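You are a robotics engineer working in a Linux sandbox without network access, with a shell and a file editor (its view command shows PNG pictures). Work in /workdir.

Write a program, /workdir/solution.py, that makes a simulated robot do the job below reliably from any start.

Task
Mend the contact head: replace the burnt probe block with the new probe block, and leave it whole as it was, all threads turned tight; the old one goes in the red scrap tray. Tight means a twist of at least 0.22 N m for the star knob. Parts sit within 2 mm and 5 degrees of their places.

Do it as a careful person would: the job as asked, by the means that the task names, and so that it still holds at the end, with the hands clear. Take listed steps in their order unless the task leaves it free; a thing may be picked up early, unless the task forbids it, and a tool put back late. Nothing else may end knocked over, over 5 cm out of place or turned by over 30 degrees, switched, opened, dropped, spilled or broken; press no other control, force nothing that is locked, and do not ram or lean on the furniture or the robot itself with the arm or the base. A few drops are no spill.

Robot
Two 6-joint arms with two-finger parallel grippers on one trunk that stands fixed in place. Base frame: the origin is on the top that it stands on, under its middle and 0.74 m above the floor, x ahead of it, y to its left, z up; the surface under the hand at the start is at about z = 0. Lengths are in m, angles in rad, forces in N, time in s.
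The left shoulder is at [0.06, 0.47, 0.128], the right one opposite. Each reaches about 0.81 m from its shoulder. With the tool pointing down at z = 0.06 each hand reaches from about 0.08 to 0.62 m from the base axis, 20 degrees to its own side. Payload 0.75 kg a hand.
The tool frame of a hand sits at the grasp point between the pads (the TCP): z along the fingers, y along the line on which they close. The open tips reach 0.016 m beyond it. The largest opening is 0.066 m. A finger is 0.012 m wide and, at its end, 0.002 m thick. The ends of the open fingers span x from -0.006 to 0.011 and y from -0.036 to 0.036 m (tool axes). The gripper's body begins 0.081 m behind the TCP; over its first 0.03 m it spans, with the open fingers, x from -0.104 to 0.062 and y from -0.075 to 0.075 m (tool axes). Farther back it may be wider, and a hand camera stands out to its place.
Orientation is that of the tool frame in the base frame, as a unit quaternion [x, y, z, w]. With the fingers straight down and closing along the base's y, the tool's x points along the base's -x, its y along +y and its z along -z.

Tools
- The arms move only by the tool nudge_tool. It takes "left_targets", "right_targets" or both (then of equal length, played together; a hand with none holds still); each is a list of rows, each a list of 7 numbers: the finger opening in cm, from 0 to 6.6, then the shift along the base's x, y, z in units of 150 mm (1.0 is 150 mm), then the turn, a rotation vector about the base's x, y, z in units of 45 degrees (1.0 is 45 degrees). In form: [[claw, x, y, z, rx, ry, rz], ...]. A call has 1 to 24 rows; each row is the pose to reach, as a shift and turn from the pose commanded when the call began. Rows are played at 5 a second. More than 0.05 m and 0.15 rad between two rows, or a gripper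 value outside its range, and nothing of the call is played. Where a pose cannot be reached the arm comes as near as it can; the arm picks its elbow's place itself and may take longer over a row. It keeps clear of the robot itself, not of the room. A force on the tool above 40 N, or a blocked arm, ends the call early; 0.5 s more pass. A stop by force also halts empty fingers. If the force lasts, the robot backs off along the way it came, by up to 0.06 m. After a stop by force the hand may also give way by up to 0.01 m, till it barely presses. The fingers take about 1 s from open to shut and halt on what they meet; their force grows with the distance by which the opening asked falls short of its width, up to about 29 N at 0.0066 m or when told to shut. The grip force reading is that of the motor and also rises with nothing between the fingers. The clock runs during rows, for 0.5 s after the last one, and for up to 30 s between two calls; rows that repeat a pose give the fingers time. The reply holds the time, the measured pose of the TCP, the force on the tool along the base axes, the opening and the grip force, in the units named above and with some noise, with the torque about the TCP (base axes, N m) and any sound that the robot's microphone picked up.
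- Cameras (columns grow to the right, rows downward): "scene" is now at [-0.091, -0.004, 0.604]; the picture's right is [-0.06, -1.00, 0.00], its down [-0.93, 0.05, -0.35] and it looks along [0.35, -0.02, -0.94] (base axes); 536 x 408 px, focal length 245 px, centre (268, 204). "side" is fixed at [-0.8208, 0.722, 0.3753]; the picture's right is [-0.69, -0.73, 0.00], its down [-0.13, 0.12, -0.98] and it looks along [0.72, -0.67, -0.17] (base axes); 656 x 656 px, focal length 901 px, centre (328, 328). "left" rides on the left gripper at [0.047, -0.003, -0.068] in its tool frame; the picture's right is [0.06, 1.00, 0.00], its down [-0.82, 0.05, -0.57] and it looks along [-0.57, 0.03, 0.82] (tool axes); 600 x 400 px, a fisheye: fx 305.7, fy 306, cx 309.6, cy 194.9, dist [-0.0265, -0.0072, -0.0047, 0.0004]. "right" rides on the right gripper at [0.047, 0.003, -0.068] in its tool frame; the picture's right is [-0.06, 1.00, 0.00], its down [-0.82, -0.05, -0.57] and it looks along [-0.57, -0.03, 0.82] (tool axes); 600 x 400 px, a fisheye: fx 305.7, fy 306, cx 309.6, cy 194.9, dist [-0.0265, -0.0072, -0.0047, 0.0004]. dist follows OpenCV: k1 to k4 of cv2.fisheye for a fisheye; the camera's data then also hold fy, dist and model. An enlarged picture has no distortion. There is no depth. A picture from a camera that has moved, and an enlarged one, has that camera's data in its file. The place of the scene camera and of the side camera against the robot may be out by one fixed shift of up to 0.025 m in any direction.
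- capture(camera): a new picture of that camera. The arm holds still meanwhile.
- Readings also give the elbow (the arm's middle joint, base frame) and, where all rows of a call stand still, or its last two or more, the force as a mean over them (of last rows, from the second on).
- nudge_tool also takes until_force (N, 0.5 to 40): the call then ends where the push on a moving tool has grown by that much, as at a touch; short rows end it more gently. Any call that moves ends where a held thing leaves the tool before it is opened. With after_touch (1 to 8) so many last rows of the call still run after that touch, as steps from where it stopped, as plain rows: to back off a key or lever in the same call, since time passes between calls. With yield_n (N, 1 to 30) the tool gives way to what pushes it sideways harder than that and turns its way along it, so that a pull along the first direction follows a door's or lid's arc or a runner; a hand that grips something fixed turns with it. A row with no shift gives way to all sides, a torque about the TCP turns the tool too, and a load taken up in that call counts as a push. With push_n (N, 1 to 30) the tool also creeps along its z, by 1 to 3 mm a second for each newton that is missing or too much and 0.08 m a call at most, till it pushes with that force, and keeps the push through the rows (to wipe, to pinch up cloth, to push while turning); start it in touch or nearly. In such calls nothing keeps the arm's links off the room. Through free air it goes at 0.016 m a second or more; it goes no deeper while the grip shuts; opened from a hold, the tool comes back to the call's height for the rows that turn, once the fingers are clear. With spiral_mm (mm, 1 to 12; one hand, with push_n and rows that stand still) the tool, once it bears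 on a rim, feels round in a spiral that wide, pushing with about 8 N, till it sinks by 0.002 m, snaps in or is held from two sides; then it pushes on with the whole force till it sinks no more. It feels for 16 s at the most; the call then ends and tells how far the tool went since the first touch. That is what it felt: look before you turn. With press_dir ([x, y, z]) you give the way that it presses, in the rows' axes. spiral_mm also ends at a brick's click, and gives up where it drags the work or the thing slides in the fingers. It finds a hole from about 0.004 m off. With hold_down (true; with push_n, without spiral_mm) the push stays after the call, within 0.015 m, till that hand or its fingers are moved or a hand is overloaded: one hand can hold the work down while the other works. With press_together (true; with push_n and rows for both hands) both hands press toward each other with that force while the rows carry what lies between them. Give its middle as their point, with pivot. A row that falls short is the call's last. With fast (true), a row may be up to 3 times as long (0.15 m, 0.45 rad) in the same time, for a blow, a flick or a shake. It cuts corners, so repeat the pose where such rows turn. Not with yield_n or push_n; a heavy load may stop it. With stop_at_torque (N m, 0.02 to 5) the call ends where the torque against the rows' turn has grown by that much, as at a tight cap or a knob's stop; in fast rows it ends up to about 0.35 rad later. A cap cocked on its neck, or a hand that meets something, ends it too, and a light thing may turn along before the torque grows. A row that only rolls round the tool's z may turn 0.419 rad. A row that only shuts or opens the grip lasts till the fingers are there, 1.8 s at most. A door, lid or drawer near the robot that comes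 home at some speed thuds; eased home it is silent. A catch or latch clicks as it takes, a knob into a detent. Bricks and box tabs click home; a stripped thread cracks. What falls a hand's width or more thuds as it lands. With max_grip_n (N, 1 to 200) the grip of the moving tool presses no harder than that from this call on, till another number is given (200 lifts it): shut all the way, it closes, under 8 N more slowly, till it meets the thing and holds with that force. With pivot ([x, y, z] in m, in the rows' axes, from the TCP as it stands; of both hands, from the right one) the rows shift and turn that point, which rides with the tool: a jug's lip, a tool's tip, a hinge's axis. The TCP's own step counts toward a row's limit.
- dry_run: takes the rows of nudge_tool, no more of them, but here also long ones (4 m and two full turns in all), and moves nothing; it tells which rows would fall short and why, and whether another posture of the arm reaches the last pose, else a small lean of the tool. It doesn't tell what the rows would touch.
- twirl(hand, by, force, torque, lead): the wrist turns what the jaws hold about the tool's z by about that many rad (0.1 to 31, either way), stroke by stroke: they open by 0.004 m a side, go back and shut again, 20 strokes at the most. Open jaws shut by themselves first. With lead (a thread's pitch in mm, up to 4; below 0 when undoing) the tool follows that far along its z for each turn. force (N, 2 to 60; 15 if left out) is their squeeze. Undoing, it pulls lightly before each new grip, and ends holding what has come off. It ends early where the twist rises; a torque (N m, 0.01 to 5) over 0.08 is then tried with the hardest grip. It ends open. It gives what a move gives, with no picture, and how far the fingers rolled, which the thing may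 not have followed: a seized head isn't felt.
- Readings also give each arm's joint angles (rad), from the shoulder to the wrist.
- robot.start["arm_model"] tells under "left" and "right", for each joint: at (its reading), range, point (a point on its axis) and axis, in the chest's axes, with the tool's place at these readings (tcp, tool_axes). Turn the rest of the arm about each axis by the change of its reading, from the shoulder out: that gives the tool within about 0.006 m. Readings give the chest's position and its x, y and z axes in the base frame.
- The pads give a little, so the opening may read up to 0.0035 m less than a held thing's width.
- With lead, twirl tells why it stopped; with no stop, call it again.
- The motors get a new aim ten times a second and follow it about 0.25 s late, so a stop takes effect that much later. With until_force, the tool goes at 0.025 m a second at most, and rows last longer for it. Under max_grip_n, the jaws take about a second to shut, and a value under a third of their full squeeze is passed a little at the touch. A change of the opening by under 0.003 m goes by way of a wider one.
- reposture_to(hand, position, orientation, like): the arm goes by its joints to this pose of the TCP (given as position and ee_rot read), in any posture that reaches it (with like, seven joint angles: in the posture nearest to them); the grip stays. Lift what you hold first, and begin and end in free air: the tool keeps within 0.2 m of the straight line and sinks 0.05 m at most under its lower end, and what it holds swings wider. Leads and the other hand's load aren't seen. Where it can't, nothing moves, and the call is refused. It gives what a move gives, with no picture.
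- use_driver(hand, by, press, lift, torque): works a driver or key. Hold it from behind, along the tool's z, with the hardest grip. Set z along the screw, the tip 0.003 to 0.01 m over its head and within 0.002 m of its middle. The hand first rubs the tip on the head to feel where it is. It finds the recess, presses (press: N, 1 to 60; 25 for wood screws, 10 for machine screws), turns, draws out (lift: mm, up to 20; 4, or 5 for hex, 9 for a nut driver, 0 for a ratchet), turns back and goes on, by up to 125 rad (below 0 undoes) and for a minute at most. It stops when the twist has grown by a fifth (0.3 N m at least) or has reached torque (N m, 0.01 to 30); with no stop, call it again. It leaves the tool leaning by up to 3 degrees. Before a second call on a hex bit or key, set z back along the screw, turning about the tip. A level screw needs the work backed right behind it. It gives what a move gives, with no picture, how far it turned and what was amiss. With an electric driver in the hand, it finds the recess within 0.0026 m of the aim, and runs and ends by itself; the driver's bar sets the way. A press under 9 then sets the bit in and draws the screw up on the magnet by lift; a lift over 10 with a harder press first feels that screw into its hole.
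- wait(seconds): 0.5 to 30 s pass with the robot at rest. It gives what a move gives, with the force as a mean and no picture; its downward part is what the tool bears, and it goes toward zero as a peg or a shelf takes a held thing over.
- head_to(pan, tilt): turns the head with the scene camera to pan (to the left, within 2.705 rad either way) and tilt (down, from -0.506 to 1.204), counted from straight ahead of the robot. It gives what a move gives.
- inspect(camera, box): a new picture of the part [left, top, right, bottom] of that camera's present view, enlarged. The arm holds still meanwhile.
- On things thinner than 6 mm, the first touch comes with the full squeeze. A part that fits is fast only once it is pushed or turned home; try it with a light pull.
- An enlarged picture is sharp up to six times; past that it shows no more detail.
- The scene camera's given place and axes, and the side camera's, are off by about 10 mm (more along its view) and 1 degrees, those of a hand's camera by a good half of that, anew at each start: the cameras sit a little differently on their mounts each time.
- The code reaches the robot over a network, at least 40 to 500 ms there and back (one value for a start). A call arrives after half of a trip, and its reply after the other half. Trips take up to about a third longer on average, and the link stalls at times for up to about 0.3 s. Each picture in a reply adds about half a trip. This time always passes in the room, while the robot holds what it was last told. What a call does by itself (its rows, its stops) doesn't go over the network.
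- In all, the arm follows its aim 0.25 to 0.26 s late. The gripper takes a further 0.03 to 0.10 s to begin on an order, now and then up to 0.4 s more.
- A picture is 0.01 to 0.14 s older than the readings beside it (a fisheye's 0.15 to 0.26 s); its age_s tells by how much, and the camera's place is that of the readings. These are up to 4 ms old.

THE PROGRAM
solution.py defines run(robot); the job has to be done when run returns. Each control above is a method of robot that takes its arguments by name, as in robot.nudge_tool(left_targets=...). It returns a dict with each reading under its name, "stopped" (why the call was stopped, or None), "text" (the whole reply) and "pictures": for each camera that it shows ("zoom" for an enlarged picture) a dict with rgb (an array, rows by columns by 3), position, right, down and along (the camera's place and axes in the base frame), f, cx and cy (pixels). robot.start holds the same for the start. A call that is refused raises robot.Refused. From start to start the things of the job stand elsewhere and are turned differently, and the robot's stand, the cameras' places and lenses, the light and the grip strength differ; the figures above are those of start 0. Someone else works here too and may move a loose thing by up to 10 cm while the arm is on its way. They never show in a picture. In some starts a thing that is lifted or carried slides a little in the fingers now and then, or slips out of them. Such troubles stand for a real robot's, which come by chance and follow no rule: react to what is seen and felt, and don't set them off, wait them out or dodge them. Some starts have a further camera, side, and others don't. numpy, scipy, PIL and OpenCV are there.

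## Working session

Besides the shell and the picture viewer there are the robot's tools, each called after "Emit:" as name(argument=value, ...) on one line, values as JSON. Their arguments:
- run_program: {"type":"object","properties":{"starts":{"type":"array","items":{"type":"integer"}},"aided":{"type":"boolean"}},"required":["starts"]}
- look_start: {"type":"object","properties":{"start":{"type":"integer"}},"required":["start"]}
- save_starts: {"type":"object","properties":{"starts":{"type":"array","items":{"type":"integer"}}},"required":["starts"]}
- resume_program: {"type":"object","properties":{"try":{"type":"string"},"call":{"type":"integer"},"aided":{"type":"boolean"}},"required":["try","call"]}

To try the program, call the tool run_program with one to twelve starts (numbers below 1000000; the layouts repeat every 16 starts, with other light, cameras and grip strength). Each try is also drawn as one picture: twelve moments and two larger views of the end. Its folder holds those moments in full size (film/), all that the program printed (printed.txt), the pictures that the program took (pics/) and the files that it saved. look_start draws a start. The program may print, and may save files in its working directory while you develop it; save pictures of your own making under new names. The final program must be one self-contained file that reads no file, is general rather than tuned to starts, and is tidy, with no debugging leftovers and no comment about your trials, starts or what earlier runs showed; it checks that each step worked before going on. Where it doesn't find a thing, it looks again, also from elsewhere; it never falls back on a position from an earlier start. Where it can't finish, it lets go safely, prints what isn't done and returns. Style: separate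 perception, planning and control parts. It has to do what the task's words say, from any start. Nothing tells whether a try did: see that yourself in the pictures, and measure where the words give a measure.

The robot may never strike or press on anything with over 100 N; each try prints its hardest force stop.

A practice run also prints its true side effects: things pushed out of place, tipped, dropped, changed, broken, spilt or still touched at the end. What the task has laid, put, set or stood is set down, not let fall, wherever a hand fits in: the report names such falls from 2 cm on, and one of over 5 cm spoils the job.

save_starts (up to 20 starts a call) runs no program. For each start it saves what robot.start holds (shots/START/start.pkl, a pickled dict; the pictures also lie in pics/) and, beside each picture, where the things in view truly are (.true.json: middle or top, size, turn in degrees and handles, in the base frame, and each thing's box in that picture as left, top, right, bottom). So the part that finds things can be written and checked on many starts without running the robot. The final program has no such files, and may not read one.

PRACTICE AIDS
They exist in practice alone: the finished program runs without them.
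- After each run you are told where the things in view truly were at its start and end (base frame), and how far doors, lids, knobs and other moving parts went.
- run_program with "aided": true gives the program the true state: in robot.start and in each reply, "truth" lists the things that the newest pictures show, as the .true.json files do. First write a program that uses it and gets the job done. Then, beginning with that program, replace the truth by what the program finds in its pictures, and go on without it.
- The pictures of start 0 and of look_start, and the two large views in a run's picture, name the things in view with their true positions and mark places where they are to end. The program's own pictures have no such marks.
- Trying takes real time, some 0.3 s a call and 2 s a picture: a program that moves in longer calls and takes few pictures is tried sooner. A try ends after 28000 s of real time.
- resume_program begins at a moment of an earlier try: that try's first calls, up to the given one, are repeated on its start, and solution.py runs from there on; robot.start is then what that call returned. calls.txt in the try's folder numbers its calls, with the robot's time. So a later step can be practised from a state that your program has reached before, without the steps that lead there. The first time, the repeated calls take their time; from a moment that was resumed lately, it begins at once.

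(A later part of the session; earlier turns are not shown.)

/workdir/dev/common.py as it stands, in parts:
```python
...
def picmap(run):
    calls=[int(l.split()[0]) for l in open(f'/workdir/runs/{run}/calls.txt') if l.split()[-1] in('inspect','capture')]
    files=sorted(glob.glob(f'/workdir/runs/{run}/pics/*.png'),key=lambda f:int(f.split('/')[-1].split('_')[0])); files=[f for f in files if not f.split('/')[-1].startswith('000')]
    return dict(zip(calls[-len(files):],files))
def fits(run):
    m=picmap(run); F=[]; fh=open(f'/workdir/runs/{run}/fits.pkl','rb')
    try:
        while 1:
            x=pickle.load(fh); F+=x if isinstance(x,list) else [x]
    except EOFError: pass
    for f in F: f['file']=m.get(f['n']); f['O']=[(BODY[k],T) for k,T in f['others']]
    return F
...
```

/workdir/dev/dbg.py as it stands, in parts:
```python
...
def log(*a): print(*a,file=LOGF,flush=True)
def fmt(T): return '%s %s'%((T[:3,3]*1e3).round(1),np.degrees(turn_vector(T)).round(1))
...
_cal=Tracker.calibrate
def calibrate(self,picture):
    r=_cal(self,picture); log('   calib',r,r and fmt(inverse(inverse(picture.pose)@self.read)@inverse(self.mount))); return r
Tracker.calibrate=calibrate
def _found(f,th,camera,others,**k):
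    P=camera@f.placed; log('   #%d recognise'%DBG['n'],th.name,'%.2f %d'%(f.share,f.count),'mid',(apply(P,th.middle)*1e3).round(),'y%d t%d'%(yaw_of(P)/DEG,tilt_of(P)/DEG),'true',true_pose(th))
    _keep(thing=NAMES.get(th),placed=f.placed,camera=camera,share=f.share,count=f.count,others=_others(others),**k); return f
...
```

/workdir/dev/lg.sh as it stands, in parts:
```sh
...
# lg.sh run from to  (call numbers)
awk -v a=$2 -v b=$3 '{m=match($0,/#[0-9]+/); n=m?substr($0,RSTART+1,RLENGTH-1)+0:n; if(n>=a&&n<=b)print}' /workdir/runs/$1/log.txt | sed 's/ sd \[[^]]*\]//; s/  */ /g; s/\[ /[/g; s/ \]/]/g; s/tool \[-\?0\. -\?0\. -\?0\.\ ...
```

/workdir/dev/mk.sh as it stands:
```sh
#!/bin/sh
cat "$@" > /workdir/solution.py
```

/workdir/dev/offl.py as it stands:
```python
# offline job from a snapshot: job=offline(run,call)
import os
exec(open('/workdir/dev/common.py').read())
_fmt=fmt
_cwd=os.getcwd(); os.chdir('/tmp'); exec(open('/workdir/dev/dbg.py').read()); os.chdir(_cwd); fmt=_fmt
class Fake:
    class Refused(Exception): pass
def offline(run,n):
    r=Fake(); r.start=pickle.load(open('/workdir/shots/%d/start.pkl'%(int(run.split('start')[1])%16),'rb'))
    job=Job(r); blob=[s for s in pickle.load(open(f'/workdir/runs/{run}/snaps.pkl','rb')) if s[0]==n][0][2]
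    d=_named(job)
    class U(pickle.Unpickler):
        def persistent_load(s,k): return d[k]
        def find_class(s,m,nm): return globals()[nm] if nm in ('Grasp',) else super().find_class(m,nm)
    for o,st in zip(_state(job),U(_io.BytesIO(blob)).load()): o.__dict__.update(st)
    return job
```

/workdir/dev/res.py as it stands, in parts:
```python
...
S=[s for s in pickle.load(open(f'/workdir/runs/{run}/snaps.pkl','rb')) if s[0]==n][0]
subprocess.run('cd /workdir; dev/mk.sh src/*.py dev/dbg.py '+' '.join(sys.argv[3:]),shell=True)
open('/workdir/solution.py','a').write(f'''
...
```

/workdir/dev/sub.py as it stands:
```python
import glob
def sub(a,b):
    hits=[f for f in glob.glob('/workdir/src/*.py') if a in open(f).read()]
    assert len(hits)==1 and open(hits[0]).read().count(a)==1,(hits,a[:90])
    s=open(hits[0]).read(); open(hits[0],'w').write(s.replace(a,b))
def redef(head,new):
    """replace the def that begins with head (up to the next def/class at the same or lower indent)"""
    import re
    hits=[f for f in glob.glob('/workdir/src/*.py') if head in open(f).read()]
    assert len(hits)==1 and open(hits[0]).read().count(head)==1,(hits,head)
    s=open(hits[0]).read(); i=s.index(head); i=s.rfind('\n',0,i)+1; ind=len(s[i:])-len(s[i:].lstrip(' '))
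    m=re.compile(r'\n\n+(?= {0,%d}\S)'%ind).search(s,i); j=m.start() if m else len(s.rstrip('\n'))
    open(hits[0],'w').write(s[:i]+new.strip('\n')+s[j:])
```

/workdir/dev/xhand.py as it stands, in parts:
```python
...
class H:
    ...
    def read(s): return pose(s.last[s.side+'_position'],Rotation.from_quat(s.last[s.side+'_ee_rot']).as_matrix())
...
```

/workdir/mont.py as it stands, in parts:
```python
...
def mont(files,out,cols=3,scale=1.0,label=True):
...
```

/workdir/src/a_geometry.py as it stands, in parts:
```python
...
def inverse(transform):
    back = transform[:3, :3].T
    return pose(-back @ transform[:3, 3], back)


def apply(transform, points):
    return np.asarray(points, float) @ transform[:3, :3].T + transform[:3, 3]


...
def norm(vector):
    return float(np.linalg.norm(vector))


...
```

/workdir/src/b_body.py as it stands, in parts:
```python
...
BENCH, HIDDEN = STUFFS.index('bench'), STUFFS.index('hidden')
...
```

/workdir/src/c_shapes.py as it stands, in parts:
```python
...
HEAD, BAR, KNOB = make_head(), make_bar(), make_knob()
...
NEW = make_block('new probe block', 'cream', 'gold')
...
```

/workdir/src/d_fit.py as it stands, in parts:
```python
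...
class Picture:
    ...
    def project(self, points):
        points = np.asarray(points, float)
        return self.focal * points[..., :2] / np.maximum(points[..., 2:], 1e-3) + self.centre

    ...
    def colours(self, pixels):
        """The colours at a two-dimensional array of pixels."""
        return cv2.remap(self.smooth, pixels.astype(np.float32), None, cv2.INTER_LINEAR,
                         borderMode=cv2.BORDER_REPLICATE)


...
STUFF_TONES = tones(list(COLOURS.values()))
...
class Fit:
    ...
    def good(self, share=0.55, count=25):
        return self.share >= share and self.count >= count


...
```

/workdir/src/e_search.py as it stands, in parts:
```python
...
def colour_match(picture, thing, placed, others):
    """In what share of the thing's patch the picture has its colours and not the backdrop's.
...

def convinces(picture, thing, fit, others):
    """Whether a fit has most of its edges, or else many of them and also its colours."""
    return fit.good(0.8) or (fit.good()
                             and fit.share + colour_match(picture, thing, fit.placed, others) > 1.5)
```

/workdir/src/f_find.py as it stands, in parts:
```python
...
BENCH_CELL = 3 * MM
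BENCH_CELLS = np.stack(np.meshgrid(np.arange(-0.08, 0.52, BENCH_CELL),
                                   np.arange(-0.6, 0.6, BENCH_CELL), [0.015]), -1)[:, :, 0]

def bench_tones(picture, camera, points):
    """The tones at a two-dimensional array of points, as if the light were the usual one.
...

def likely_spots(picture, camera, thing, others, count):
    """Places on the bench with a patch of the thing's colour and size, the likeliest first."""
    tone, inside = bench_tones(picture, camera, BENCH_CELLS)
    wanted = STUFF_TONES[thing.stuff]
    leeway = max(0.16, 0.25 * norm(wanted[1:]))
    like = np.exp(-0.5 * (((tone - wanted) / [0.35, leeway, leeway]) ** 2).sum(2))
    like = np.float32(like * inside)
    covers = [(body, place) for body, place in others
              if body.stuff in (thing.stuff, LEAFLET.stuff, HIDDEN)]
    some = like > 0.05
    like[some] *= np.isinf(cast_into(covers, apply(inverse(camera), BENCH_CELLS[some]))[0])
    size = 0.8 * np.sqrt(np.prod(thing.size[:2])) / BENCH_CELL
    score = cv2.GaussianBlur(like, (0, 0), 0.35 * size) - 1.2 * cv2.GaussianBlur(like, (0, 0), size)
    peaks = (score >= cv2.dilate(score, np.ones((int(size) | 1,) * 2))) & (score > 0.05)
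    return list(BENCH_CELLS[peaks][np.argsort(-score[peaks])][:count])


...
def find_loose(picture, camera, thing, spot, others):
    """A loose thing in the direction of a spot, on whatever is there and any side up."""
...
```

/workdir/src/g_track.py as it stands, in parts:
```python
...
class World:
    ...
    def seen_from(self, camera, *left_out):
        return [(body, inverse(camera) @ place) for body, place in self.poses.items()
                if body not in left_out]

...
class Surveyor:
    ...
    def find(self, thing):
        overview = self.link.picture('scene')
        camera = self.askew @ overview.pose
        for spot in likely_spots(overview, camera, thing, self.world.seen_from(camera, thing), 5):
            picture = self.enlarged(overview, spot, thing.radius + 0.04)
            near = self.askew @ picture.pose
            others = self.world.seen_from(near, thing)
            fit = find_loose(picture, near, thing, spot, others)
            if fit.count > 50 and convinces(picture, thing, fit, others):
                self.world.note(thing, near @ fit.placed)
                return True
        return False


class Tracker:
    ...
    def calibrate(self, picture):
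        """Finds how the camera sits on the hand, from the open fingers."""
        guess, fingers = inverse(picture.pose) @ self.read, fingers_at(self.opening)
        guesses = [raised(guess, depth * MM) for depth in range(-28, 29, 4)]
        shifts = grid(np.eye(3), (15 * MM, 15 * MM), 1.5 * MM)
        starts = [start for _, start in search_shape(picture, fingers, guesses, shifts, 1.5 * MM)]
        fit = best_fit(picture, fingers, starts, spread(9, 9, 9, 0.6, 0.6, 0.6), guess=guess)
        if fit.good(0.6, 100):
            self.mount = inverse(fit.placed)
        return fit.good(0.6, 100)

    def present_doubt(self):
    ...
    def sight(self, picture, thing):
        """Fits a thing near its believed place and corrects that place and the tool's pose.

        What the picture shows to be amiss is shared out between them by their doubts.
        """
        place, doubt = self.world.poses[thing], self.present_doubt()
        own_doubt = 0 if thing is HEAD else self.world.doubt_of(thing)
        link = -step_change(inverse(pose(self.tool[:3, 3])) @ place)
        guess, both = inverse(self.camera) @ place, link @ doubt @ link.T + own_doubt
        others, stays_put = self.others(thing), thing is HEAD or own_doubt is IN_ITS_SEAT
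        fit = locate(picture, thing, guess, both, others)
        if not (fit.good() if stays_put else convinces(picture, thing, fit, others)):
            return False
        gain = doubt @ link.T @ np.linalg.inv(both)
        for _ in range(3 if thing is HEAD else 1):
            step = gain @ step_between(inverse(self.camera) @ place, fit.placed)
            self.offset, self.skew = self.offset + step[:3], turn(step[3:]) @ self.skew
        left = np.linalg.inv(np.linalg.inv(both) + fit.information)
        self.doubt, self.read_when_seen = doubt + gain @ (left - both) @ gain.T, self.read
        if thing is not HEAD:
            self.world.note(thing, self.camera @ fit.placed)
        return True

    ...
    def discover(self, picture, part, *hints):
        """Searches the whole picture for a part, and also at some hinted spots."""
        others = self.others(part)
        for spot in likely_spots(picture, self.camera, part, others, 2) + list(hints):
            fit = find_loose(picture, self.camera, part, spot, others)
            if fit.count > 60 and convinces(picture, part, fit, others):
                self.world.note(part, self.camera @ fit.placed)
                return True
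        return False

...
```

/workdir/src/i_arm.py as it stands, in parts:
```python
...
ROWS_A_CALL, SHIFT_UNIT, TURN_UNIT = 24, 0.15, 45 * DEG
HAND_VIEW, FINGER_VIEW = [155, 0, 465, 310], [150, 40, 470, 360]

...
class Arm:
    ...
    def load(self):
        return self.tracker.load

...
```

```bash
cd /workdir; python3 - <<'EOF'
exec(open('/workdir/dev/sub.py').read())
sub('[150, 40, 470, 360]','[130, 20, 490, 380]')
sub('''        if fit.good(0.6, 100):
            self.mount = inverse(fit.placed)
        return fit.good(0.6, 100)
''','''        if fit.good(0.65, 80):
            self.mount = inverse(fit.placed)
''')
s=open('dev/dbg.py').read()
s=s.replace("r=_cal(self,picture); log(","_cal(self,picture); r=self.mount is not None; log(")
open('dev/dbg.py','w').write(s)
EOF
cat runs/026*/log.txt | grep -A1 " match " | grep -v "^--" | paste - - | awk '{$1="";print}' | sed 's/  */ /g; s/recognise//; s/\[ /[/g' | grep -v " 0.00 0 " | grep -v "1.00 4[0-9] " | cut -c1-150 | head -70
```

```text
 match 0.97 True #11  scrap tray 1.00 208 mid [174. 223. 9.] y-178 t0 true [175. 200. 18.] y0 t0
 match 1.00 False #13  new probe block 0.41 50 mid [-71. -569. 28.] y5 t93 true [31. -282. 17.] y36 t0
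 match 1.00 False #14  new probe block 0.21 42 mid [3. 613. 25.] y141 t116 true [31. -282. 17.] y36 t0
 match 0.99 True #15  new probe block 0.98 350 mid [38. -268. 11.] y37 t1 true [31. -282. 17.] y36 t0
 match 0.99 False #188  star knob 0.34 34 mid [123. -608. 21.] y-156 t88 true [165. -179. 16.] y-109 t90
 match 0.90 True #189  star knob 0.86 96 mid [163. -182. 14.] y68 t87 true [165. -179. 16.] y-109 t90
 match 0.98 True #194  star knob 0.91 103 mid [158. -176. 13.] y71 t88 true [165. -179. 16.] y-109 t90
 match 0.13 False #231  clamp bar 0.18 31 mid [242. -114. 43.] y-131 t44 true [277. -58. 13.] y-58 t90
 match 0.68 True #235  clamp bar 0.98 113 mid [272. -57. 13.] y-59 t89 true [277. -58. 13.] y-58 t90
 match 1.00 True #292  burnt probe block 0.88 172 mid [168. 171. 16.] y7 t0 true [176. 171. 21.] y6 t0
 match 1.00 True #297  burnt probe block 1.00 176 mid [174. 171. 21.] y7 t0 true [176. 171. 21.] y6 t0
 match 1.00 False #327  new probe block 0.29 41 mid [6. 591. 31.] y-13 t92 true [25. -117. 17.] y165 t0
 match 1.00 False #328  new probe block 0.36 45 mid [-77. -577. 29.] y-174 t95 true [25. -117. 17.] y165 t0
 match 0.98 True #329  new probe block 0.98 307 mid [22. -124. 12.] y166 t1 true [25. -117. 17.] y165 t0
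 match 1.00 False #334  new probe block 0.49 92 mid [-77. -148. 18.] y160 t160 true [25. -117. 17.] y165 t0
 match 1.00 True #334  new probe block 0.64 42 mid [-84. -4. 13.] y16 t92 true [25. -117. 17.] y165 t0
 match 0.93 True #334  new probe block 0.92 287 mid [21. -123. 14.] y166 t1 true [25. -117. 17.] y165 t0
 match 0.88 True #437  clamp bar 0.92 184 mid [246. -228. 2.] y10 t2 true [253. -218. 6.] y9 t180
 match 0.97 True #10  scrap tray 1.00 205 mid [140. 197. 10.] y0 t0 true [125. 200. 18.] y0 t0
 match 0.95 True #12  new probe block 0.93 329 mid [130. -353. 11.] y-138 t1 true [116. -343. 17.] y-137 t0
 match 0.00 True #787  clamp bar 1.00 51 mid [169. -77. 6.] y-179 t1 true [129. -77. 60.] y-18 t9
 match 0.00 True #897  clamp bar 1.00 52 mid [169. -88. 6.] y0 t2 true [129. -77. 60.] y-18 t9
 match 0.96 True #10  scrap tray 1.00 208 mid [184. 214. 10.] y0 t0 true [175. 200. 18.] y0 t0
 match 1.00 False #12  new probe block 0.52 32 mid [20. 606. 28.] y135 t119 true [269. -108. 17.] y124 t0
 match 1.00 False #13  new probe block 0.45 78 mid [-75. 362. 15.] y170 t177 true [269. -108. 17.] y124 t0
 match 1.00 False #14  new probe block 0.49 89 mid [-79. -84. 18.] y-168 t177 true [269. -108. 17.] y124 t0
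 match 1.00 False #15  new probe block 0.45 85 mid [-78. 89. 31.] y-32 t129 true [269. -108. 17.] y124 t0
 match 1.00 False #16  new probe block 0.55 105 mid [-80. -356. 18.] y-173 t134 true [269. -108. 17.] y124 t0
 match 0.97 True #188  star knob 0.79 88 mid [290. -142. 15.] y122 t91 true [293. -142. 16.] y-56 t90
 match 0.93 True #223  clamp bar 1.00 215 mid [147. -236. 4.] y45 t0 true [149. -232. 6.] y45 t0
 match 0.87 True #228  clamp bar 1.00 195 mid [143. -231. 4.] y46 t1 true [149. -232. 6.] y45 t0
 match 1.00 True #266  burnt probe block 1.00 104 mid [194. 159. 18.] y-10 t0 true [193. 162. 21.] y-9 t0
 match 1.00 True #271  burnt probe block 0.99 175 mid [192. 159. 21.] y-10 t1 true [193. 162. 21.] y-9 t0
 match 0.99 False #276  new probe block 0.64 18 mid [1. 536. 77.] y43 t179 true [268. -111. 17.] y116 t0
 match 1.00 False #277  new probe block 0.46 96 mid [-81. 348. 26.] y-6 t134 true [268. -111. 17.] y116 t0
 match 1.00 False #278  new probe block 0.42 81 mid [-83. 110. 16.] y-83 t175 true [268. -111. 17.] y116 t0
 match 1.00 False #279  new probe block 0.45 78 mid [-84. -71. 22.] y6 t134 true [268. -111. 17.] y116 t0
 match 1.00 False #280  new probe block 0.43 99 mid [-82. 158. 16.] y161 t176 true [268. -111. 17.] y116 t0
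 match 0.93 True #286  new probe block 0.98 240 mid [266. -115. 16.] y116 t0 true [268. -111. 17.] y116 t0
 match 0.92 False #326  new probe block 0.63 17 mid [-6. 512. 100.] y-87 t87 true [192. -227. 20.] y27 t90
 match 1.00 False #327  new probe block 0.47 98 mid [-81. 346. 25.] y-7 t135 true [192. -227. 20.] y27 t90
 match 1.00 False #328  new probe block 0.43 83 mid [-83. 111. 16.] y-92 t176 true [192. -227. 20.] y27 t90
 match 1.00 False #329  new probe block 0.46 76 mid [-84. -71. 20.] y8 t143 true [192. -227. 20.] y27 t90
 match 1.00 False #330  new probe block 0.42 91 mid [-82. 150. 17.] y142 t176 true [192. -227. 20.] y27 t90
 match 0.91 True #335  new probe block 0.79 168 mid [184. -224. 19.] y36 t90 true [192. -227. 20.] y27 t90
 match 0.96 True #382  new probe block 0.71 238 mid [268. -257. 14.] y-3 t2 true [271. -246. 17.] y-2 t0
 match 0.96 True #471  clamp bar 0.97 175 mid [234. -266. 6.] y-35 t104 true [238. -262. 6.] y145 t180
 match 0.94 True #477  clamp bar 0.96 190 mid [232. -259. 6.] y145 t0 true [238. -262. 6.] y145 t180
 match 0.98 True #9  scrap tray 1.00 207 mid [121. 270. 10.] y0 t0 true [125. 250. 18.] y0 t0
 match 0.89 True #11  new probe block 1.00 317 mid [64. -115. 14.] y-81 t0 true [68. -131. 17.] y-81 t0
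 match 1.00 True #308  burnt probe block 1.00 122 mid [108. 269. 18.] y-3 t0 true [99. 275. 21.] y-4 t0
 match 1.00 True #313  burnt probe block 0.95 166 mid [114. 269. 19.] y-2 t1 true [99. 275. 21.] y-4 t0
 match 0.66 False #348  new probe block 0.43 10 mid [-5. 494. 101.] y125 t132 true [68. -132. 17.] y-82 t0
 match 1.00 False #349  new probe block 0.42 81 mid [181. 595. 23.] y93 t134 true [68. -132. 17.] y-82 t0
 match 0.90 True #350  new probe block 1.00 318 mid [79. -140. 14.] y-81 t0 true [68. -132. 17.] y-82 t0
 match 0.82 True #356  new probe block 0.93 294 mid [82. -138. 17.] y-80 t1 true [68. -132. 17.] y-82 t0
 match 0.66 False #388  new probe block 0.43 10 mid [-5. 494. 101.] y124 t132 true [58. -125. 17.] y-82 t0
 match 1.00 False #389  new probe block 0.39 74 mid [177. 598. 20.] y-93 t134 true [58. -125. 17.] y-82 t0
 match 0.89 True #390  new probe block 1.00 309 mid [70. -133. 14.] y-81 t0 true [58. -125. 17.] y-82 t0
 match 0.82 True #396  new probe block 0.93 286 mid [74. -130. 17.] y-81 t1 true [58. -125. 17.] y-82 t0
 match 0.94 True #543  star knob 0.96 109 mid [187. -143. 12.] y59 t0 true [176. -136. 13.] y-121 t0
 match 0.94 True #549  star knob 0.69 62 mid [185. -144. 15.] y0 t0 true [176. -136. 13.] y-121 t0
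 match 0.97 True #9  scrap tray 1.00 207 mid [178. 253. 10.] y0 t0 true [175. 250. 18.] y0 t0
 match 0.96 True #11  new probe block 0.95 321 mid [154. -127. 12.] y-95 t1 true [154. -125. 17.] y-94 t0
 match 0.86 True #202  star knob 0.82 103 mid [284. -27. 13.] y-121 t89 true [286. -25. 16.] y-121 t90
 match 0.92 True #208  star knob 0.88 115 mid [282. -27. 14.] y-121 t90 true [286. -25. 16.] y-121 t90
 match 0.82 True #247  clamp bar 1.00 138 mid [261. -69. 11.] y28 t88 true [267. -70. 13.] y27 t90
 match 0.97 True #293  burnt probe block 0.92 136 mid [164. 13. 57.] y17 t3 true [168. 15. 59.] y17 t0
 match 0.98 True #299  burnt probe block 0.95 145 mid [164. 13. 58.] y17 t0 true [168. 15. 59.] y17 t0
 match 0.81 True #449  clamp bar 1.00 215 mid [226. -121. 2.] y119 t1 true [228. -119. 6.] y119 t0
```

```bash
cd /workdir; python3 - <<'EOF'
exec(open('/workdir/dev/sub.py').read())
sub('''def likely_spots(picture, camera, thing, others, count):
    """Places on the bench with a patch of the thing's colour and size, the likeliest first."""
    tone, inside = bench_tones(picture, camera, BENCH_CELLS)
''','''def bench_area(tone, inside):
    """Which cells lie within the convex outline of all that has the bench's hue."""
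    alike = inside & (np.linalg.norm((tone - STUFF_TONES[BENCH])[..., 1:], axis=2) < 0.2)
    cells = cv2.findNonZero(cv2.erode(np.uint8(alike), np.ones((3, 3))))
    area = np.zeros(inside.shape, np.uint8)
    return area if cells is None else cv2.fillConvexPoly(area, cv2.convexHull(cells), 1)


def likely_spots(picture, camera, thing, others, count):
    """Places on the bench with a patch of the thing's colour and size, the likeliest first."""
    tone, inside = bench_tones(picture, camera, BENCH_CELLS)
''')
sub('like = np.float32(like * inside)','like = np.float32(like * bench_area(tone, inside))')
sub('''np.arange(-0.08, 0.52, BENCH_CELL),
                                   np.arange(-0.6, 0.6, BENCH_CELL), [0.015])''','''np.arange(-0.12, 0.52, BENCH_CELL),
                                   np.arange(-0.66, 0.66, BENCH_CELL), [0.015])''')
redef('def convinces','''
def convinces(picture, thing, fit, others, count=25):
    """Whether both the edges and the colours bear a fit out."""
    return (fit.good(count=count)
            and fit.share + colour_match(picture, thing, fit.placed, others) > 1.5)
''')
sub('''            if fit.count > 50 and convinces(picture, thing, fit, others):''','''            if convinces(picture, thing, fit, others, 45):''')
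sub('''            if fit.count > 60 and convinces(picture, part, fit, others):''','''            if convinces(picture, part, fit, others, 45):''')
sub('''        if not (fit.good() if stays_put else convinces(picture, thing, fit, others)):''','''        if not (fit.good(0.55 if stays_put else 0.8) or convinces(picture, thing, fit, others)):''')
EOF
cat > /tmp/t.py <<'EOF'
exec(open('/workdir/dev/offl.py').read())
ims=[]
for run in ['026_start%d'%k for k in range(32,38)]:
    m=picmap(run); S=pickle.load(open(f'/workdir/runs/{run}/snaps.pkl','rb'))
    job=offline(run,[s[0] for s in S if s[1]==1][0]); w=job.world
    caps=[int(l.split()[0]) for l in open(f'/workdir/runs/{run}/calls.txt') if l.split()[-1]=='capture']
    pic=load(m[caps[0]]); cam=job.surveyor.askew@pic.pose
    tone,inside=bench_tones(pic,cam,BENCH_CELLS); area=bench_area(tone,inside)
    im=pic.colours(np.clip(pic.project(apply(inverse(cam),BENCH_CELLS)),-10,5000))[:,:,::-1].astype(np.uint8).copy(); im[area==0]//=3; ims.append(im)
    t=time.time(); print(run,'new',np.round(np.array(likely_spots(pic,cam,NEW,w.seen_from(cam,NEW),5))[:,:2]*1e3).tolist(),'%.2fs'%(time.time()-t))
    if run.endswith('33'):
        pic=load(m[242]); print('bar',likely_spots(pic,cam,BAR,w.seen_from(cam,BAR),5))
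        for f in fits(run):
            if f['n'] in(248,252) and 'spot' in f:
                p=load(f['file']); O=[o for o in f['O']]; sp=likely_spots(p,f['camera'],BAR,O,2); print(f['n'],sp)
                for s in sp:
                    r=find_loose(p,f['camera'],BAR,s,O); print('  %.2f %d'%(r.share,r.count),fmt(f['camera']@r.placed),colour_match(p,BAR,r.placed,O))
mont(ims,'/tmp/m.png',6,1)
EOF
python3 /tmp/t.py
```

```text
026_start32 new [[30.0, -285.0], [201.0, -12.0]] 0.03s
026_start33 new [[117.0, -348.0], [150.0, -12.0]] 0.03s
bar [array([ 0.141, -0.105,  0.015]), array([ 0.153, -0.06 ,  0.015])]
248 [array([ 0.111, -0.063,  0.015]), array([ 0.129, -0.021,  0.015])]
  0.91 152 [131.6 -79.6  60.4] [-11.05  -1.37 -15.95] 0.8062283737024222
  0.82 154 [131.3 -88.2  66.3] [ -1.77  18.92 164.16] 0.7597402597402597
252 [array([ 0.132, -0.108,  0.015]), array([ 0.147, -0.054,  0.015])]
  0.99 189 [130.2 -74.8  52.6] [ -8.13  -4.19 -18.23] 0.9776785714285714
  1.00 190 [130.2 -74.8  52.6] [ -8.08  -4.2  -18.22] 0.9776785714285714
026_start34 new [[264.0, -114.0], [204.0, -9.0], [147.0, 21.0]] 0.03s
026_start35 new [[81.0, -141.0], [159.0, 36.0]] 0.03s
026_start36 new [[150.0, -129.0], [201.0, 39.0]] 0.03s
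026_start37 new [[162.0, -255.0], [198.0, -9.0]] 0.03s
```

View /tmp/m.png

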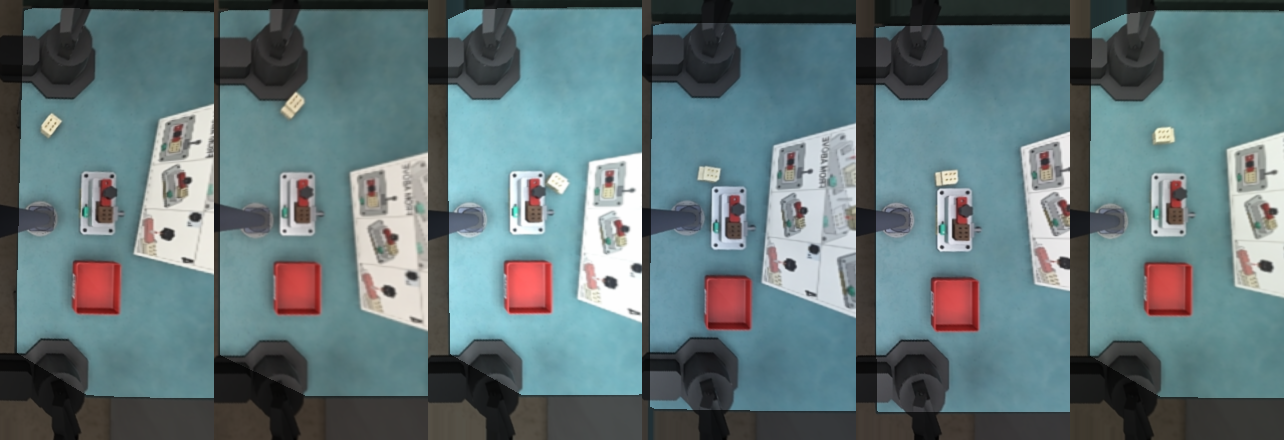

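```bash
cd /workdir; dev/mk.sh src/*.py dev/dbg.py dev/drop.py
```

```text
(no output)
```

Emit:
run_program(starts=[33,38,39,40,41,42,43,44,45,46], aided=true)

```text
start 33: the program ran to its end; ended at 1159 s after 836 calls; force stops 0; side effects: none; picture: runs/027_start33/film.png
truly, at the start (base frame, m): new probe block middle [0.116, -0.343, 0.017], turned 132.0 degrees; clamp bar middle [0.13, -0.077, 0.054], turned -90.0 degrees; star knob middle [0.13, -0.074, 0.073], turned -90.0 degrees; burnt probe block middle [0.13, -0.022, 0.051], turned -90.0 degrees; scrap tray top [0.125, 0.2, 0.004], turned -90.0 degrees
truly, at the end (base frame, m): new probe block middle [0.13, -0.022, 0.051], turned -90.0 degrees; clamp bar middle [0.13, -0.077, 0.054], turned -90.0 degrees; star knob middle [0.13, -0.074, 0.072], turned -7.0 degrees; burnt probe block middle [0.124, 0.203, 0.021], turned -24.0 degrees; scrap tray top [0.126, 0.204, 0.004], turned -89.0 degrees; red scrap tray middle [0.126, 0.204, 0.018], turned -89.0 degrees; leaflet middle [0.406, 0.054, 0.133], turned -95.0 degrees
the clamp bar slipped out of the fingers
the burnt probe block slipped out of the fingers
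the clamp bar slipped out of the fingers
the star knob is tight at about 0.42 N m
the contact head is mended

start 38: the program ran to its end; ended at 900 s after 878 calls; force stops 0; side effects: none; picture: runs/027_start38/film.png
truly, at the start (base frame, m): new probe block middle [0.304, -0.006, 0.017], turned -11.0 degrees; clamp bar middle [0.18, -0.077, 0.054], turned -90.0 degrees; star knob middle [0.18, -0.074, 0.073], turned -90.0 degrees; burnt probe block middle [0.18, -0.022, 0.051], turned -90.0 degrees; scrap tray top [0.175, 0.2, 0.004], turned -90.0 degrees; leaflet middle [0.484, -0.122, 0.133], turned -87.0 degrees; red scrap tray middle [0.175, 0.2, 0.018], turned -90.0 degrees
truly, at the end (base frame, m): new probe block middle [0.18, -0.022, 0.051], turned -90.0 degrees; clamp bar middle [0.18, -0.077, 0.054], turned -90.0 degrees; star knob middle [0.18, -0.074, 0.072], turned 108.0 degrees; burnt probe block middle [0.177, 0.197, 0.021], turned -89.0 degrees; scrap tray top [0.175, 0.2, 0.004], turned -90.0 degrees; red scrap tray middle [0.175, 0.2, 0.018], turned -90.0 degrees; leaflet middle [0.484, -0.122, 0.133], turned -87.0 degrees
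the clamp bar slipped out of the fingers
the burnt probe block slipped out of the fingers
the new probe block slipped out of the fingers
the clamp bar slipped out of the fingers
the star knob slipped out of the fingers
the star knob is tight at about 0.53 N m
the contact head is mended

start 39: the program ran to its end; ended at 786 s after 729 calls; force stops 0; side effects: none; picture: runs/027_start39/film.png
truly, at the start (base frame, m): new probe block middle [0.055, -0.232, 0.017], turned -66.0 degrees; clamp bar middle [0.18, -0.077, 0.054], turned -90.0 degrees; star knob middle [0.18, -0.074, 0.073], turned -90.0 degrees; burnt probe block middle [0.18, -0.022, 0.051], turned -90.0 degrees; scrap tray top [0.175, 0.2, 0.004], turned -90.0 degrees; leaflet middle [0.449, -0.127, 0.133], turned -77.0 degrees; red scrap tray middle [0.175, 0.2, 0.018], turned -90.0 degrees
truly, at the end (base frame, m): new probe block middle [0.18, -0.022, 0.051], turned -90.0 degrees; clamp bar middle [0.18, -0.077, 0.054], turned -90.0 degrees; star knob middle [0.18, -0.074, 0.072], turned -6.0 degrees; burnt probe block middle [0.176, 0.201, 0.021], turned -91.0 degrees; scrap tray top [0.175, 0.2, 0.004], turned -90.0 degrees; red scrap tray middle [0.175, 0.2, 0.018], turned -90.0 degrees; leaflet middle [0.449, -0.127, 0.133], turned -77.0 degrees
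the star knob slipped out of the fingers
the new probe block slipped out of the fingers
the star knob is tight at about 0.45 N m
the contact head is mended

start 40: the program ran to its end; ended at 711 s after 558 calls; force stops 0; side effects: none; picture: runs/027_start40/film.png
truly, at the start (base frame, m): new probe block middle [0.103, -0.296, 0.017], turned -143.0 degrees; clamp bar middle [0.18, -0.077, 0.054], turned -90.0 degrees; star knob middle [0.18, -0.074, 0.073], turned -90.0 degrees; burnt probe block middle [0.18, -0.022, 0.051], turned -90.0 degrees; scrap tray top [0.175, 0.2, 0.004], turned -90.0 degrees; leaflet middle [0.475, -0.08, 0.133], turned -83.0 degrees; red scrap tray middle [0.175, 0.2, 0.018], turned -90.0 degrees
truly, at the end (base frame, m): new probe block middle [0.18, -0.022, 0.051], turned -90.0 degrees; clamp bar middle [0.178, -0.167, 0.006], turned 164.0 degrees; star knob middle [0.324, -0.032, 0.013], turned 69.0 degrees; burnt probe block middle [0.176, 0.197, 0.021], turned -89.0 degrees; scrap tray top [0.175, 0.2, 0.004], turned -90.0 degrees; red scrap tray middle [0.175, 0.2, 0.018], turned -90.0 degrees; leaflet middle [0.475, -0.08, 0.133], turned -83.0 degrees
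the star knob slipped out of the fingers
the clamp bar slipped out of the fingers
the burnt probe block slipped out of the fingers
the new probe block slipped out of the fingers
the fingers did not get round the clamp bar
the fingers did not get round the clamp bar
the fingers did not get round the clamp bar
the fingers did not get round the clamp bar
the fingers did not get round the clamp bar
the fingers did not get round the clamp bar
the fingers did not get round the clamp bar
the fingers did not get round the clamp bar
not done: put on the clamp bar; screw on the star knob; check the head

start 41: the program ran to its end; ended at 968 s after 884 calls; force stops 0; side effects: none; picture: runs/027_start41/film.png
truly, at the start (base frame, m): new probe block middle [0.066, -0.182, 0.017], turned 173.0 degrees; clamp bar middle [0.18, -0.077, 0.054], turned -90.0 degrees; star knob middle [0.18, -0.074, 0.073], turned -90.0 degrees; burnt probe block middle [0.18, -0.022, 0.051], turned -90.0 degrees; scrap tray top [0.175, 0.2, 0.004], turned -90.0 degrees; leaflet middle [0.424, -0.177, 0.133], turned -96.0 degrees; red scrap tray middle [0.175, 0.2, 0.018], turned -90.0 degrees
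truly, at the end (base frame, m): new probe block middle [0.18, -0.022, 0.051], turned -90.0 degrees; clamp bar middle [0.18, -0.077, 0.054], turned -90.0 degrees; star knob middle [0.18, -0.074, 0.072], turned -128.0 degrees; burnt probe block middle [0.213, 0.197, 0.04], turned -9.0 degrees; scrap tray top [0.176, 0.2, 0.004], turned -90.0 degrees; red scrap tray middle [0.176, 0.2, 0.018], turned -90.0 degrees; leaflet middle [0.424, -0.177, 0.133], turned -96.0 degrees
the star knob slipped out of the fingers
the clamp bar slipped out of the fingers
the burnt probe block slipped out of the fingers
the new probe block slipped out of the fingers
the clamp bar slipped out of the fingers
the star knob slipped out of the fingers
the star knob is tight at about 0.43 N m
the contact head is mended

start 42: the program ran to its end; ended at 914 s after 701 calls; force stops 0; side effects: none; picture: runs/027_start42/film.png
truly, at the start (base frame, m): new probe block middle [0.25, -0.272, 0.017], turned 161.0 degrees; clamp bar middle [0.18, -0.077, 0.054], turned -90.0 degrees; star knob middle [0.18, -0.074, 0.073], turned -90.0 degrees; burnt probe block middle [0.18, -0.022, 0.051], turned -90.0 degrees; scrap tray top [0.175, 0.2, 0.004], turned -90.0 degrees; leaflet middle [0.416, 0.048, 0.133], turned -88.0 degrees; red scrap tray middle [0.175, 0.2, 0.018], turned -90.0 degrees
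truly, at the end (base frame, m): new probe block middle [0.18, -0.022, 0.051], turned -90.0 degrees; clamp bar middle [0.135, -0.161, 0.013], turned -51.0 degrees; star knob middle [0.165, -0.208, 0.013], turned 150.0 degrees; burnt probe block middle [0.174, 0.199, 0.021], turned -91.0 degrees; scrap tray top [0.175, 0.201, 0.004], turned -90.0 degrees; red scrap tray middle [0.175, 0.201, 0.018], turned -90.0 degrees; leaflet middle [0.416, 0.048, 0.133], turned -88.0 degrees
the clamp bar slipped out of the fingers
the burnt probe block slipped out of the fingers
the burnt probe block is not where it was
the new probe block slipped out of the fingers
the fingers did not get round the clamp bar
the fingers did not get round the clamp bar
the fingers did not get round the clamp bar
the fingers did not get round the clamp bar
the fingers did not get round the clamp bar
the fingers did not get round the clamp bar
the fingers did not get round the clamp bar
the fingers did not get round the clamp bar
not done: put on the clamp bar; screw on the star knob; check the head

start 43: the program ran to its end; ended at 783 s after 726 calls; force stops 0; side effects: none; picture: runs/027_start43/film.png
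truly, at the start (base frame, m): new probe block middle [0.02, -0.306, 0.017], turned -29.0 degrees; clamp bar middle [0.13, -0.077, 0.054], turned -90.0 degrees; star knob middle [0.13, -0.074, 0.073], turned -90.0 degrees; burnt probe block middle [0.13, -0.022, 0.051], turned -90.0 degrees; scrap tray top [0.125, 0.2, 0.004], turned -90.0 degrees; leaflet middle [0.378, -0.156, 0.133], turned -99.0 degrees
truly, at the end (base frame, m): new probe block middle [0.13, -0.022, 0.051], turned -90.0 degrees; clamp bar middle [0.13, -0.077, 0.054], turned -90.0 degrees; star knob middle [0.13, -0.074, 0.072], turned 113.0 degrees; burnt probe block middle [0.126, 0.199, 0.021], turned -78.0 degrees; scrap tray top [0.125, 0.201, 0.004], turned -90.0 degrees; leaflet middle [0.378, -0.156, 0.133], turned -99.0 degrees; red scrap tray middle [0.125, 0.201, 0.018], turned -90.0 degrees
the clamp bar slipped out of the fingers
the burnt probe block slipped out of the fingers
the clamp bar slipped out of the fingers
the star knob is tight at about 0.51 N m
the contact head is mended

start 44: the program ran to its end; ended at 1002 s after 635 calls; force stops 0; side effects: none; picture: runs/027_start44/film.png
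truly, at the start (base frame, m): new probe block middle [0.092, -0.225, 0.017], turned -25.0 degrees; clamp bar middle [0.18, -0.077, 0.054], turned -90.0 degrees; star knob middle [0.18, -0.074, 0.073], turned -90.0 degrees; burnt probe block middle [0.18, -0.022, 0.051], turned -90.0 degrees; scrap tray top [0.175, 0.2, 0.004], turned -90.0 degrees; leaflet middle [0.487, -0.09, 0.133], turned -84.0 degrees; red scrap tray middle [0.175, 0.2, 0.018], turned -90.0 degrees
truly, at the end (base frame, m): new probe block middle [0.18, -0.022, 0.051], turned -90.0 degrees; clamp bar middle [0.18, -0.077, 0.054], turned -90.0 degrees; star knob middle [0.363, 0.078, 0.013], turned -121.0 degrees; burnt probe block middle [0.177, 0.201, 0.021], turned -89.0 degrees; scrap tray top [0.175, 0.2, 0.004], turned -90.0 degrees; red scrap tray middle [0.175, 0.2, 0.018], turned -90.0 degrees; leaflet middle [0.494, -0.089, 0.133], turned -86.0 degrees
the star knob slipped out of the fingers
the clamp bar slipped out of the fingers
the burnt probe block slipped out of the fingers
the fingers did not get round the clamp bar
the star knob is not where it was
no way was found to grip the star knob
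no way was found to grip the star knob
no way was found to grip the star knob
no way was found to grip the star knob
no way was found to grip the star knob
no way was found to grip the star knob
no way was found to grip the star knob
not done: screw on the star knob; check the head

start 45: the program ran to its end; ended at 952 s after 895 calls; force stops 0; side effects: none; picture: runs/027_start45/film.png
truly, at the start (base frame, m): new probe block middle [0.173, -0.227, 0.017], turned -75.0 degrees; clamp bar middle [0.13, -0.027, 0.054], turned -90.0 degrees; star knob middle [0.13, -0.024, 0.073], turned -90.0 degrees; burnt probe block middle [0.13, 0.028, 0.051], turned -90.0 degrees; scrap tray top [0.125, 0.25, 0.004], turned -90.0 degrees; leaflet middle [0.359, -0.019, 0.133], turned -97.0 degrees; red scrap tray middle [0.125, 0.25, 0.018], turned -90.0 degrees
truly, at the end (base frame, m): new probe block middle [0.13, 0.028, 0.051], turned -90.0 degrees; clamp bar middle [0.13, -0.027, 0.054], turned -90.0 degrees; star knob middle [0.13, -0.024, 0.072], turned 111.0 degrees; burnt probe block middle [0.124, 0.249, 0.021], turned -90.0 degrees; scrap tray top [0.125, 0.25, 0.004], turned -90.0 degrees; red scrap tray middle [0.125, 0.25, 0.018], turned -90.0 degrees; leaflet middle [0.359, -0.019, 0.133], turned -97.0 degrees
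the new probe block slipped out of the fingers
the clamp bar slipped out of the fingers
something is in the way
something is in the way
something is in the way
the star knob slipped out of the fingers
the star knob is tight at about 0.51 N m
the contact head is mended

start 46: the program ran to its end; ended at 890 s after 847 calls; force stops 0; side effects: none; picture: runs/027_start46/film.png
truly, at the start (base frame, m): new probe block middle [0.116, -0.279, 0.017], turned 177.0 degrees; clamp bar middle [0.18, -0.077, 0.054], turned -90.0 degrees; star knob middle [0.18, -0.074, 0.073], turned -90.0 degrees; burnt probe block middle [0.18, -0.022, 0.051], turned -90.0 degrees; scrap tray top [0.175, 0.2, 0.004], turned -90.0 degrees; leaflet middle [0.424, -0.048, 0.133], turned -108.0 degrees; red scrap tray middle [0.175, 0.2, 0.018], turned -90.0 degrees
truly, at the end (base frame, m): new probe block middle [0.18, -0.022, 0.051], turned -90.0 degrees; clamp bar middle [0.18, -0.077, 0.054], turned -90.0 degrees; star knob middle [0.18, -0.074, 0.072], turned 111.0 degrees; burnt probe block middle [0.176, 0.198, 0.021], turned -90.0 degrees; scrap tray top [0.175, 0.2, 0.004], turned -90.0 degrees; red scrap tray middle [0.175, 0.2, 0.018], turned -90.0 degrees; leaflet middle [0.425, -0.048, 0.133], turned -108.0 degrees
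the new probe block slipped out of the fingers
the new probe block slipped out of the fingers
the clamp bar slipped out of the fingers
the star knob slipped out of the fingers
the star knob is tight at about 0.51 N m
the contact head is mended
```

```bash
cd /workdir; for s in 40 42; do grep -m1 -B9 -A9 "did not get round" runs/027_start$s/log.txt | sed 's/  */ /g; s/\[ /[/g' | cut -c1-170; echo; done
```

```text
 #415 sight new True 0.86 295 tool [-0. 0.1 0. ] [0.1 -0. -0. ] at [0.3 52.4 33.9] [0.1 -0.1 0.2] true [180. -22. 51.] y0 t0
#415 SNAP step 5
#415 >> put_on clamp bar t=575 real=690
#415 >> pick clamp bar t=575 real=690
#422 travel [17.9 -97.2 72.3] [50.8 -6.9 156.5] F[0.1 -0.4 0.6] w50.3 g0 true [178. -167. 6.] y-105 t0
 #423 sight bar True 1.00 200 tool [-2.3 -1.7 -4.6] [-3.7 0.9 0.3] at [2. -87.8 0. ] [-0. -0. -107.4] true [178. -167. 6.] y-105 t0
 #427 sight bar True 1.00 191 tool [-0.3 -0.1 0.3] [0.3 0.6 0. ] at [3. -87.7 0. ] [-0. -0. -107.6] true [178. -167. 6.] y-105 t0
#431 advance=1 [11.3 -89.5 31.6] [50.2 -8.5 154.8] F[4. -4.4 13. ] w49.6 g0 true [178. -167. 6.] y-105 t0
 #432 sight bar True 0.97 185 tool [0.1 0. -0.1] [0.2 0.3 0. ] at [3. -87.8 0. ] [-0. -0. -107.8] true [178. -167. 6.] y-105 t0
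#432 TROUBLE the fingers did not get round the clamp bar
#434 SNAP step 5
#434 >> put_on clamp bar t=596 real=714
#434 >> pick clamp bar t=596 real=714
#439 travel [19.4 -92.8 73.6] [50.9 -7.2 155. ] F[0. -0.7 -1.7] w50.2 g0 true [178. -167. 6.] y-105 t0
 #440 sight bar True 1.00 194 tool [0.2 -0. 0.3] [-0. -0.3 -0.1] at [2.3 -87.7 0. ] [-0. -0. -107.3] true [178. -167. 6.] y-105 t0
 #444 sight bar True 0.99 191 tool [-0.1 -0. -0.3] [0.1 0.2 0. ] at [2.9 -87.7 0. ] [-0. -0. -107.7] true [178. -167. 6.] y-105 t0
#448 advance=1 [11.1 -91. 31.6] [50.7 -8.3 154.4] F[4. -5.7 12.8] w49.4 g0 true [178. -167. 6.] y-105 t0
 #449 sight bar True 0.96 180 tool [-0. -0. -0.] [0.2 0.1 0. ] at [3. -87.8 0. ] [-0. -0. -107.7] true [178. -167. 6.] y-105 t0
#449 TROUBLE the fingers did not get round the clamp bar

 #560 sight new True 0.87 293 tool [-0. 0. 0.] [0. -0. -0.] at [-0.1 52.2 33.9] [0.1 -0.1 -0.1] true [180. -22. 51.] y0 t0
#560 SNAP step 5
#560 >> put_on clamp bar t=785 real=972
#560 >> pick clamp bar t=785 real=972
#567 travel [-46.2 -84.4 82.1] [13.2 -6.9 127.9] F[0.9 0.4 1.8] w36.3 g0 true [135. -161. 13.] y38 t90
 #568 sight bar True 0.93 155 tool [-0.1 -0.8 2.8] [-0.2 0.5 0. ] at [-48. -91.3 14.4] [-101.9 -37.9 -108.8] true [135. -161. 13.] y38 t90
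 #571 sight bar True 1.00 142 tool [0.2 0.3 -0.5] [0.1 -0.2 -0. ] at [-48.7 -92.2 13.7] [-103.7 -37.6 -106.5] true [135. -161. 13.] y38 t90
#575 advance=1 [-49.7 -79.8 33. ] [11.7 -7.1 128.3] F[-0.5 -14.4 21. ] w34.5 g0 true [135. -161. 13.] y38 t90
 #576 sight bar True 0.88 155 tool [-0. -0.1 -0.7] [0.4 -0.3 0. ] at [-49.1 -92.6 14.8] [-107.9 -39.9 -103.8] true [135. -161. 13.] y38 t90
#576 TROUBLE the fingers did not get round the clamp bar
#578 SNAP step 5
#578 >> put_on clamp bar t=804 real=994
#578 >> pick clamp bar t=804 real=994
#583 travel [-49. -81.1 84.1] [14.9 -3.4 127.8] F[0. -0.4 -1.2] w36.3 g0 true [135. -161. 13.] y38 t90
 #584 sight bar True 1.00 142 tool [-0.4 0.1 2. ] [-0.2 0.2 0. ] at [-47.8 -92.7 14.3] [-106.8 -38.9 -104.5] true [135. -161. 13.] y38 t90
 #588 sight bar True 0.89 170 tool [0.4 -0.3 0. ] [-0.2 0.4 -0. ] at [-48.6 -91.4 14.7] [-103.1 -39. -108. ] true [135. -161. 13.] y38 t90
#593 advance=1 [-50.7 -79. 33.9] [11.4 -8.1 128.4] F[-0.3 -18.2 30.3] w34.6 g0 true [135. -161. 13.] y38 t90
 #594 sight bar True 0.88 150 tool [-0.1 0.1 -1. ] [0.3 -0.3 0. ] at [-49.1 -92.3 14.7] [-107.6 -39.6 -104. ] true [135. -161. 13.] y38 t90
#594 TROUBLE the fingers did not get round the clamp bar
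```

```bash
cd /workdir; grep -A16 "DROP burnt" runs/027_start41/log.txt | sed 's/  */ /g; s/\[ /[/g' | cut -c1-150; grep -B4 "in the way" runs/027_start45/log.txt | sed 's/  */ /g; s/\[ /[/g' | cut -c1-150 | head -16;  grep -A14 "knob is not where" runs/027_start44/log.txt | sed 's/  */ /g; s/\[ /[/g' | cut -c1-170; grep -E "DROP star" -A12 runs/027_start44/log.txt | sed 's/  */ /g; s/\[ /[/g' | cut -c1-150
```

```text
#258 DROP burnt probe block at [-0.4 253.7 69. ] [-0.4 0. 0.3]
#259 TROUBLE the burnt probe block slipped out of the fingers
#260 SNAP step 3
#260 >> scrap_burnt_block t=325 real=428
#260 >> know burnt probe block t=325 real=428
#262 travel [58.6 469.4 279. ] [0.6 -0.1 -0.7] F[0.1 0.4 -0.9] w20.2 g0 true [213. 197. 40.] y81 t90
 #264 match 0.99 True
 #264 recognise burnt probe block 0.99 192 mid [216. 199. 33.] y32 t89 true [213. 197. 40.] y81 t90
#264 >> search_for burnt probe block t=329 real=444
#268 travel [11. 302.4 143.4] [-0.3 -1.2 -43.9] F[0. -0.4 1.4] w66.0 g0 true [213. 197. 40.] y81 t90
 #269 match 1.00 True
 #269 recognise burnt probe block 0.89 195 mid [209. 195. 36.] y33 t90 true [213. 197. 40.] y81 t90
#269 SNAP step 4
#269 >> put_on new probe block t=339 real=462
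#271 travel [57.8 470.9 275. ] [0.8 1.1 -0.6] F[-1.4 0.1 -2.1] w66.0 g0 true [66. -182. 17.] y-96 t0
#271 >> pick new probe block t=351 real=469
#275 travel [-107.7 -115.4 79.6] [-0.9 -0.4 -6.8] F[-0.5 -2.5 -0.3] w65.7 g0 true [66. -182. 17.] y-96 t0
 #455 sight head True 1.00 290 tool [0.2 -0.1 -0.4] [-0.1 -0.2 -0.2] 
#455 >> stand_aside t=490 real=645
#462 travel [-4. -236.3 60.3] [-0.1 0.7 91.1] F[0.3 1.4 0.6] w25.4 g33 | load [3.2 -236.2 -5.8] [-0.3 -0.1 0.7] true [122. -263. 49.] y0 t179
 #463 load False 0.20 32 change [0. 0. 0.] [0. 0. 0.]
#463 TROUBLE something is in the way
--
 #475 sight head True 0.96 295 tool [0.4 0.3 -0.1] [0.1 -0.1 -0.1] 
#475 >> stand_aside t=508 real=676
#482 travel [74.3 -266. 59.9] [0.1 0.9 91.1] F[1. -0.2 0.5] w25.4 g33 | load [81.3 -265.9 -6.2] [-0.3 0.1 0.7] true [200. -293. 48.] y0 t179
 #483 load False 0.20 33 change [0. 0. 0.] [0. 0. 0.]
#483 TROUBLE something is in the way
--
 #496 sight head True 0.96 286 tool [-0. 0.2 -0. ] [-0.1 -0. -0.1] 
#496 >> stand_aside t=528 real=707
#503 travel [-95.1 -224.4 60.4] [0.3 0.3 90.9] F[0.2 0.9 1.1] w25.4 g33 | load [-88. -224.2 -5.7] [0.2 -0.1 0.5] true [31. -251. 49.] y0 t179
 #504 load False 0.19 31 change [0. 0. 0.] [0. 0. 0.]
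#466 TROUBLE the star knob is not where it was
#468 SNAP step 6
#468 >> put_on star knob t=688 real=809
#468 >> pick star knob t=688 real=809
 #469 cannot reach [355.8 81.2 21.3] [3.2 -36. -0.3] right hand would fall short: row 18 (row 18: the arm is stretched; short by 0.003 m and 0.
 #470 cannot reach [358.7 81.2 21.4] [3.2 -24. 0. ] right hand would fall short: row 18, 19, 20, 21 (row 18: the arm is stretched; short by 0.
 #471 cannot reach [349. 81.3 17.1] [-55.5 -5. 170.9] right hand would fall short: row 16, 17, 18 (row 16: the arm is stretched; short by 0.005 
 #472 cannot reach [351.4 81.3 18.1] [37.4 5. -176. ] right hand would fall short: row 15, 16, 17, 18, 19, 20 (row 15: the arm is stretched; sho
 #473 cannot reach [353.7 81.3 18.9] [18.7 5. -178.6] right hand would fall short: row 13, 14, 15, 16, 17, 18, 19, 20, 21, 22, 23, 24 (row 13: t
#473 TROUBLE no way was found to grip the star knob
#475 SNAP step 6
#475 >> put_on star knob t=693 real=814
#475 >> know star knob t=693 real=814
#479 travel [57.2 -322.7 280.5] [0.2 -0.1 -1. ] F[1.5 0.2 1.1] w55.3 g0 true [363. 78. 13.] y-31 t180
 #481 match 0.97 False
#173 DROP star knob at [72.3 -18.4 101.7] [-0.4 0. -33.2]
#174 TROUBLE the star knob slipped out of the fingers
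#175 SNAP step 1
#175 >> take_off star knob t=300 real=345
#175 >> know star knob t=300 real=345
#177 travel [58.7 -318.6 282.1] [0. 0. -0.6] F[-0.1 0.6 -0.6] w20.1 g0 true [349. -28. 16.] y-75 t90
 #179 match 0.97 False
 #179 recognise star knob 0.41 37 mid [115. -608. 19.] y-159 t87 true [349. -28. 16.] y-75 t90
 #180 match 0.92 True
 #180 recognise star knob 0.84 97 mid [349. -31. 14.] y106 t90 true [349. -28. 16.] y-75 t90
#180 >> search_for star knob t=305 real=363
#185 travel [141.9 17.1 139.9] [0.1 0. 44.3] F[-1.9 -2.2 -0.3] w65.8 g0 true [349. -28. 16.] y-75 t90
 #186 match 0.98 True
```

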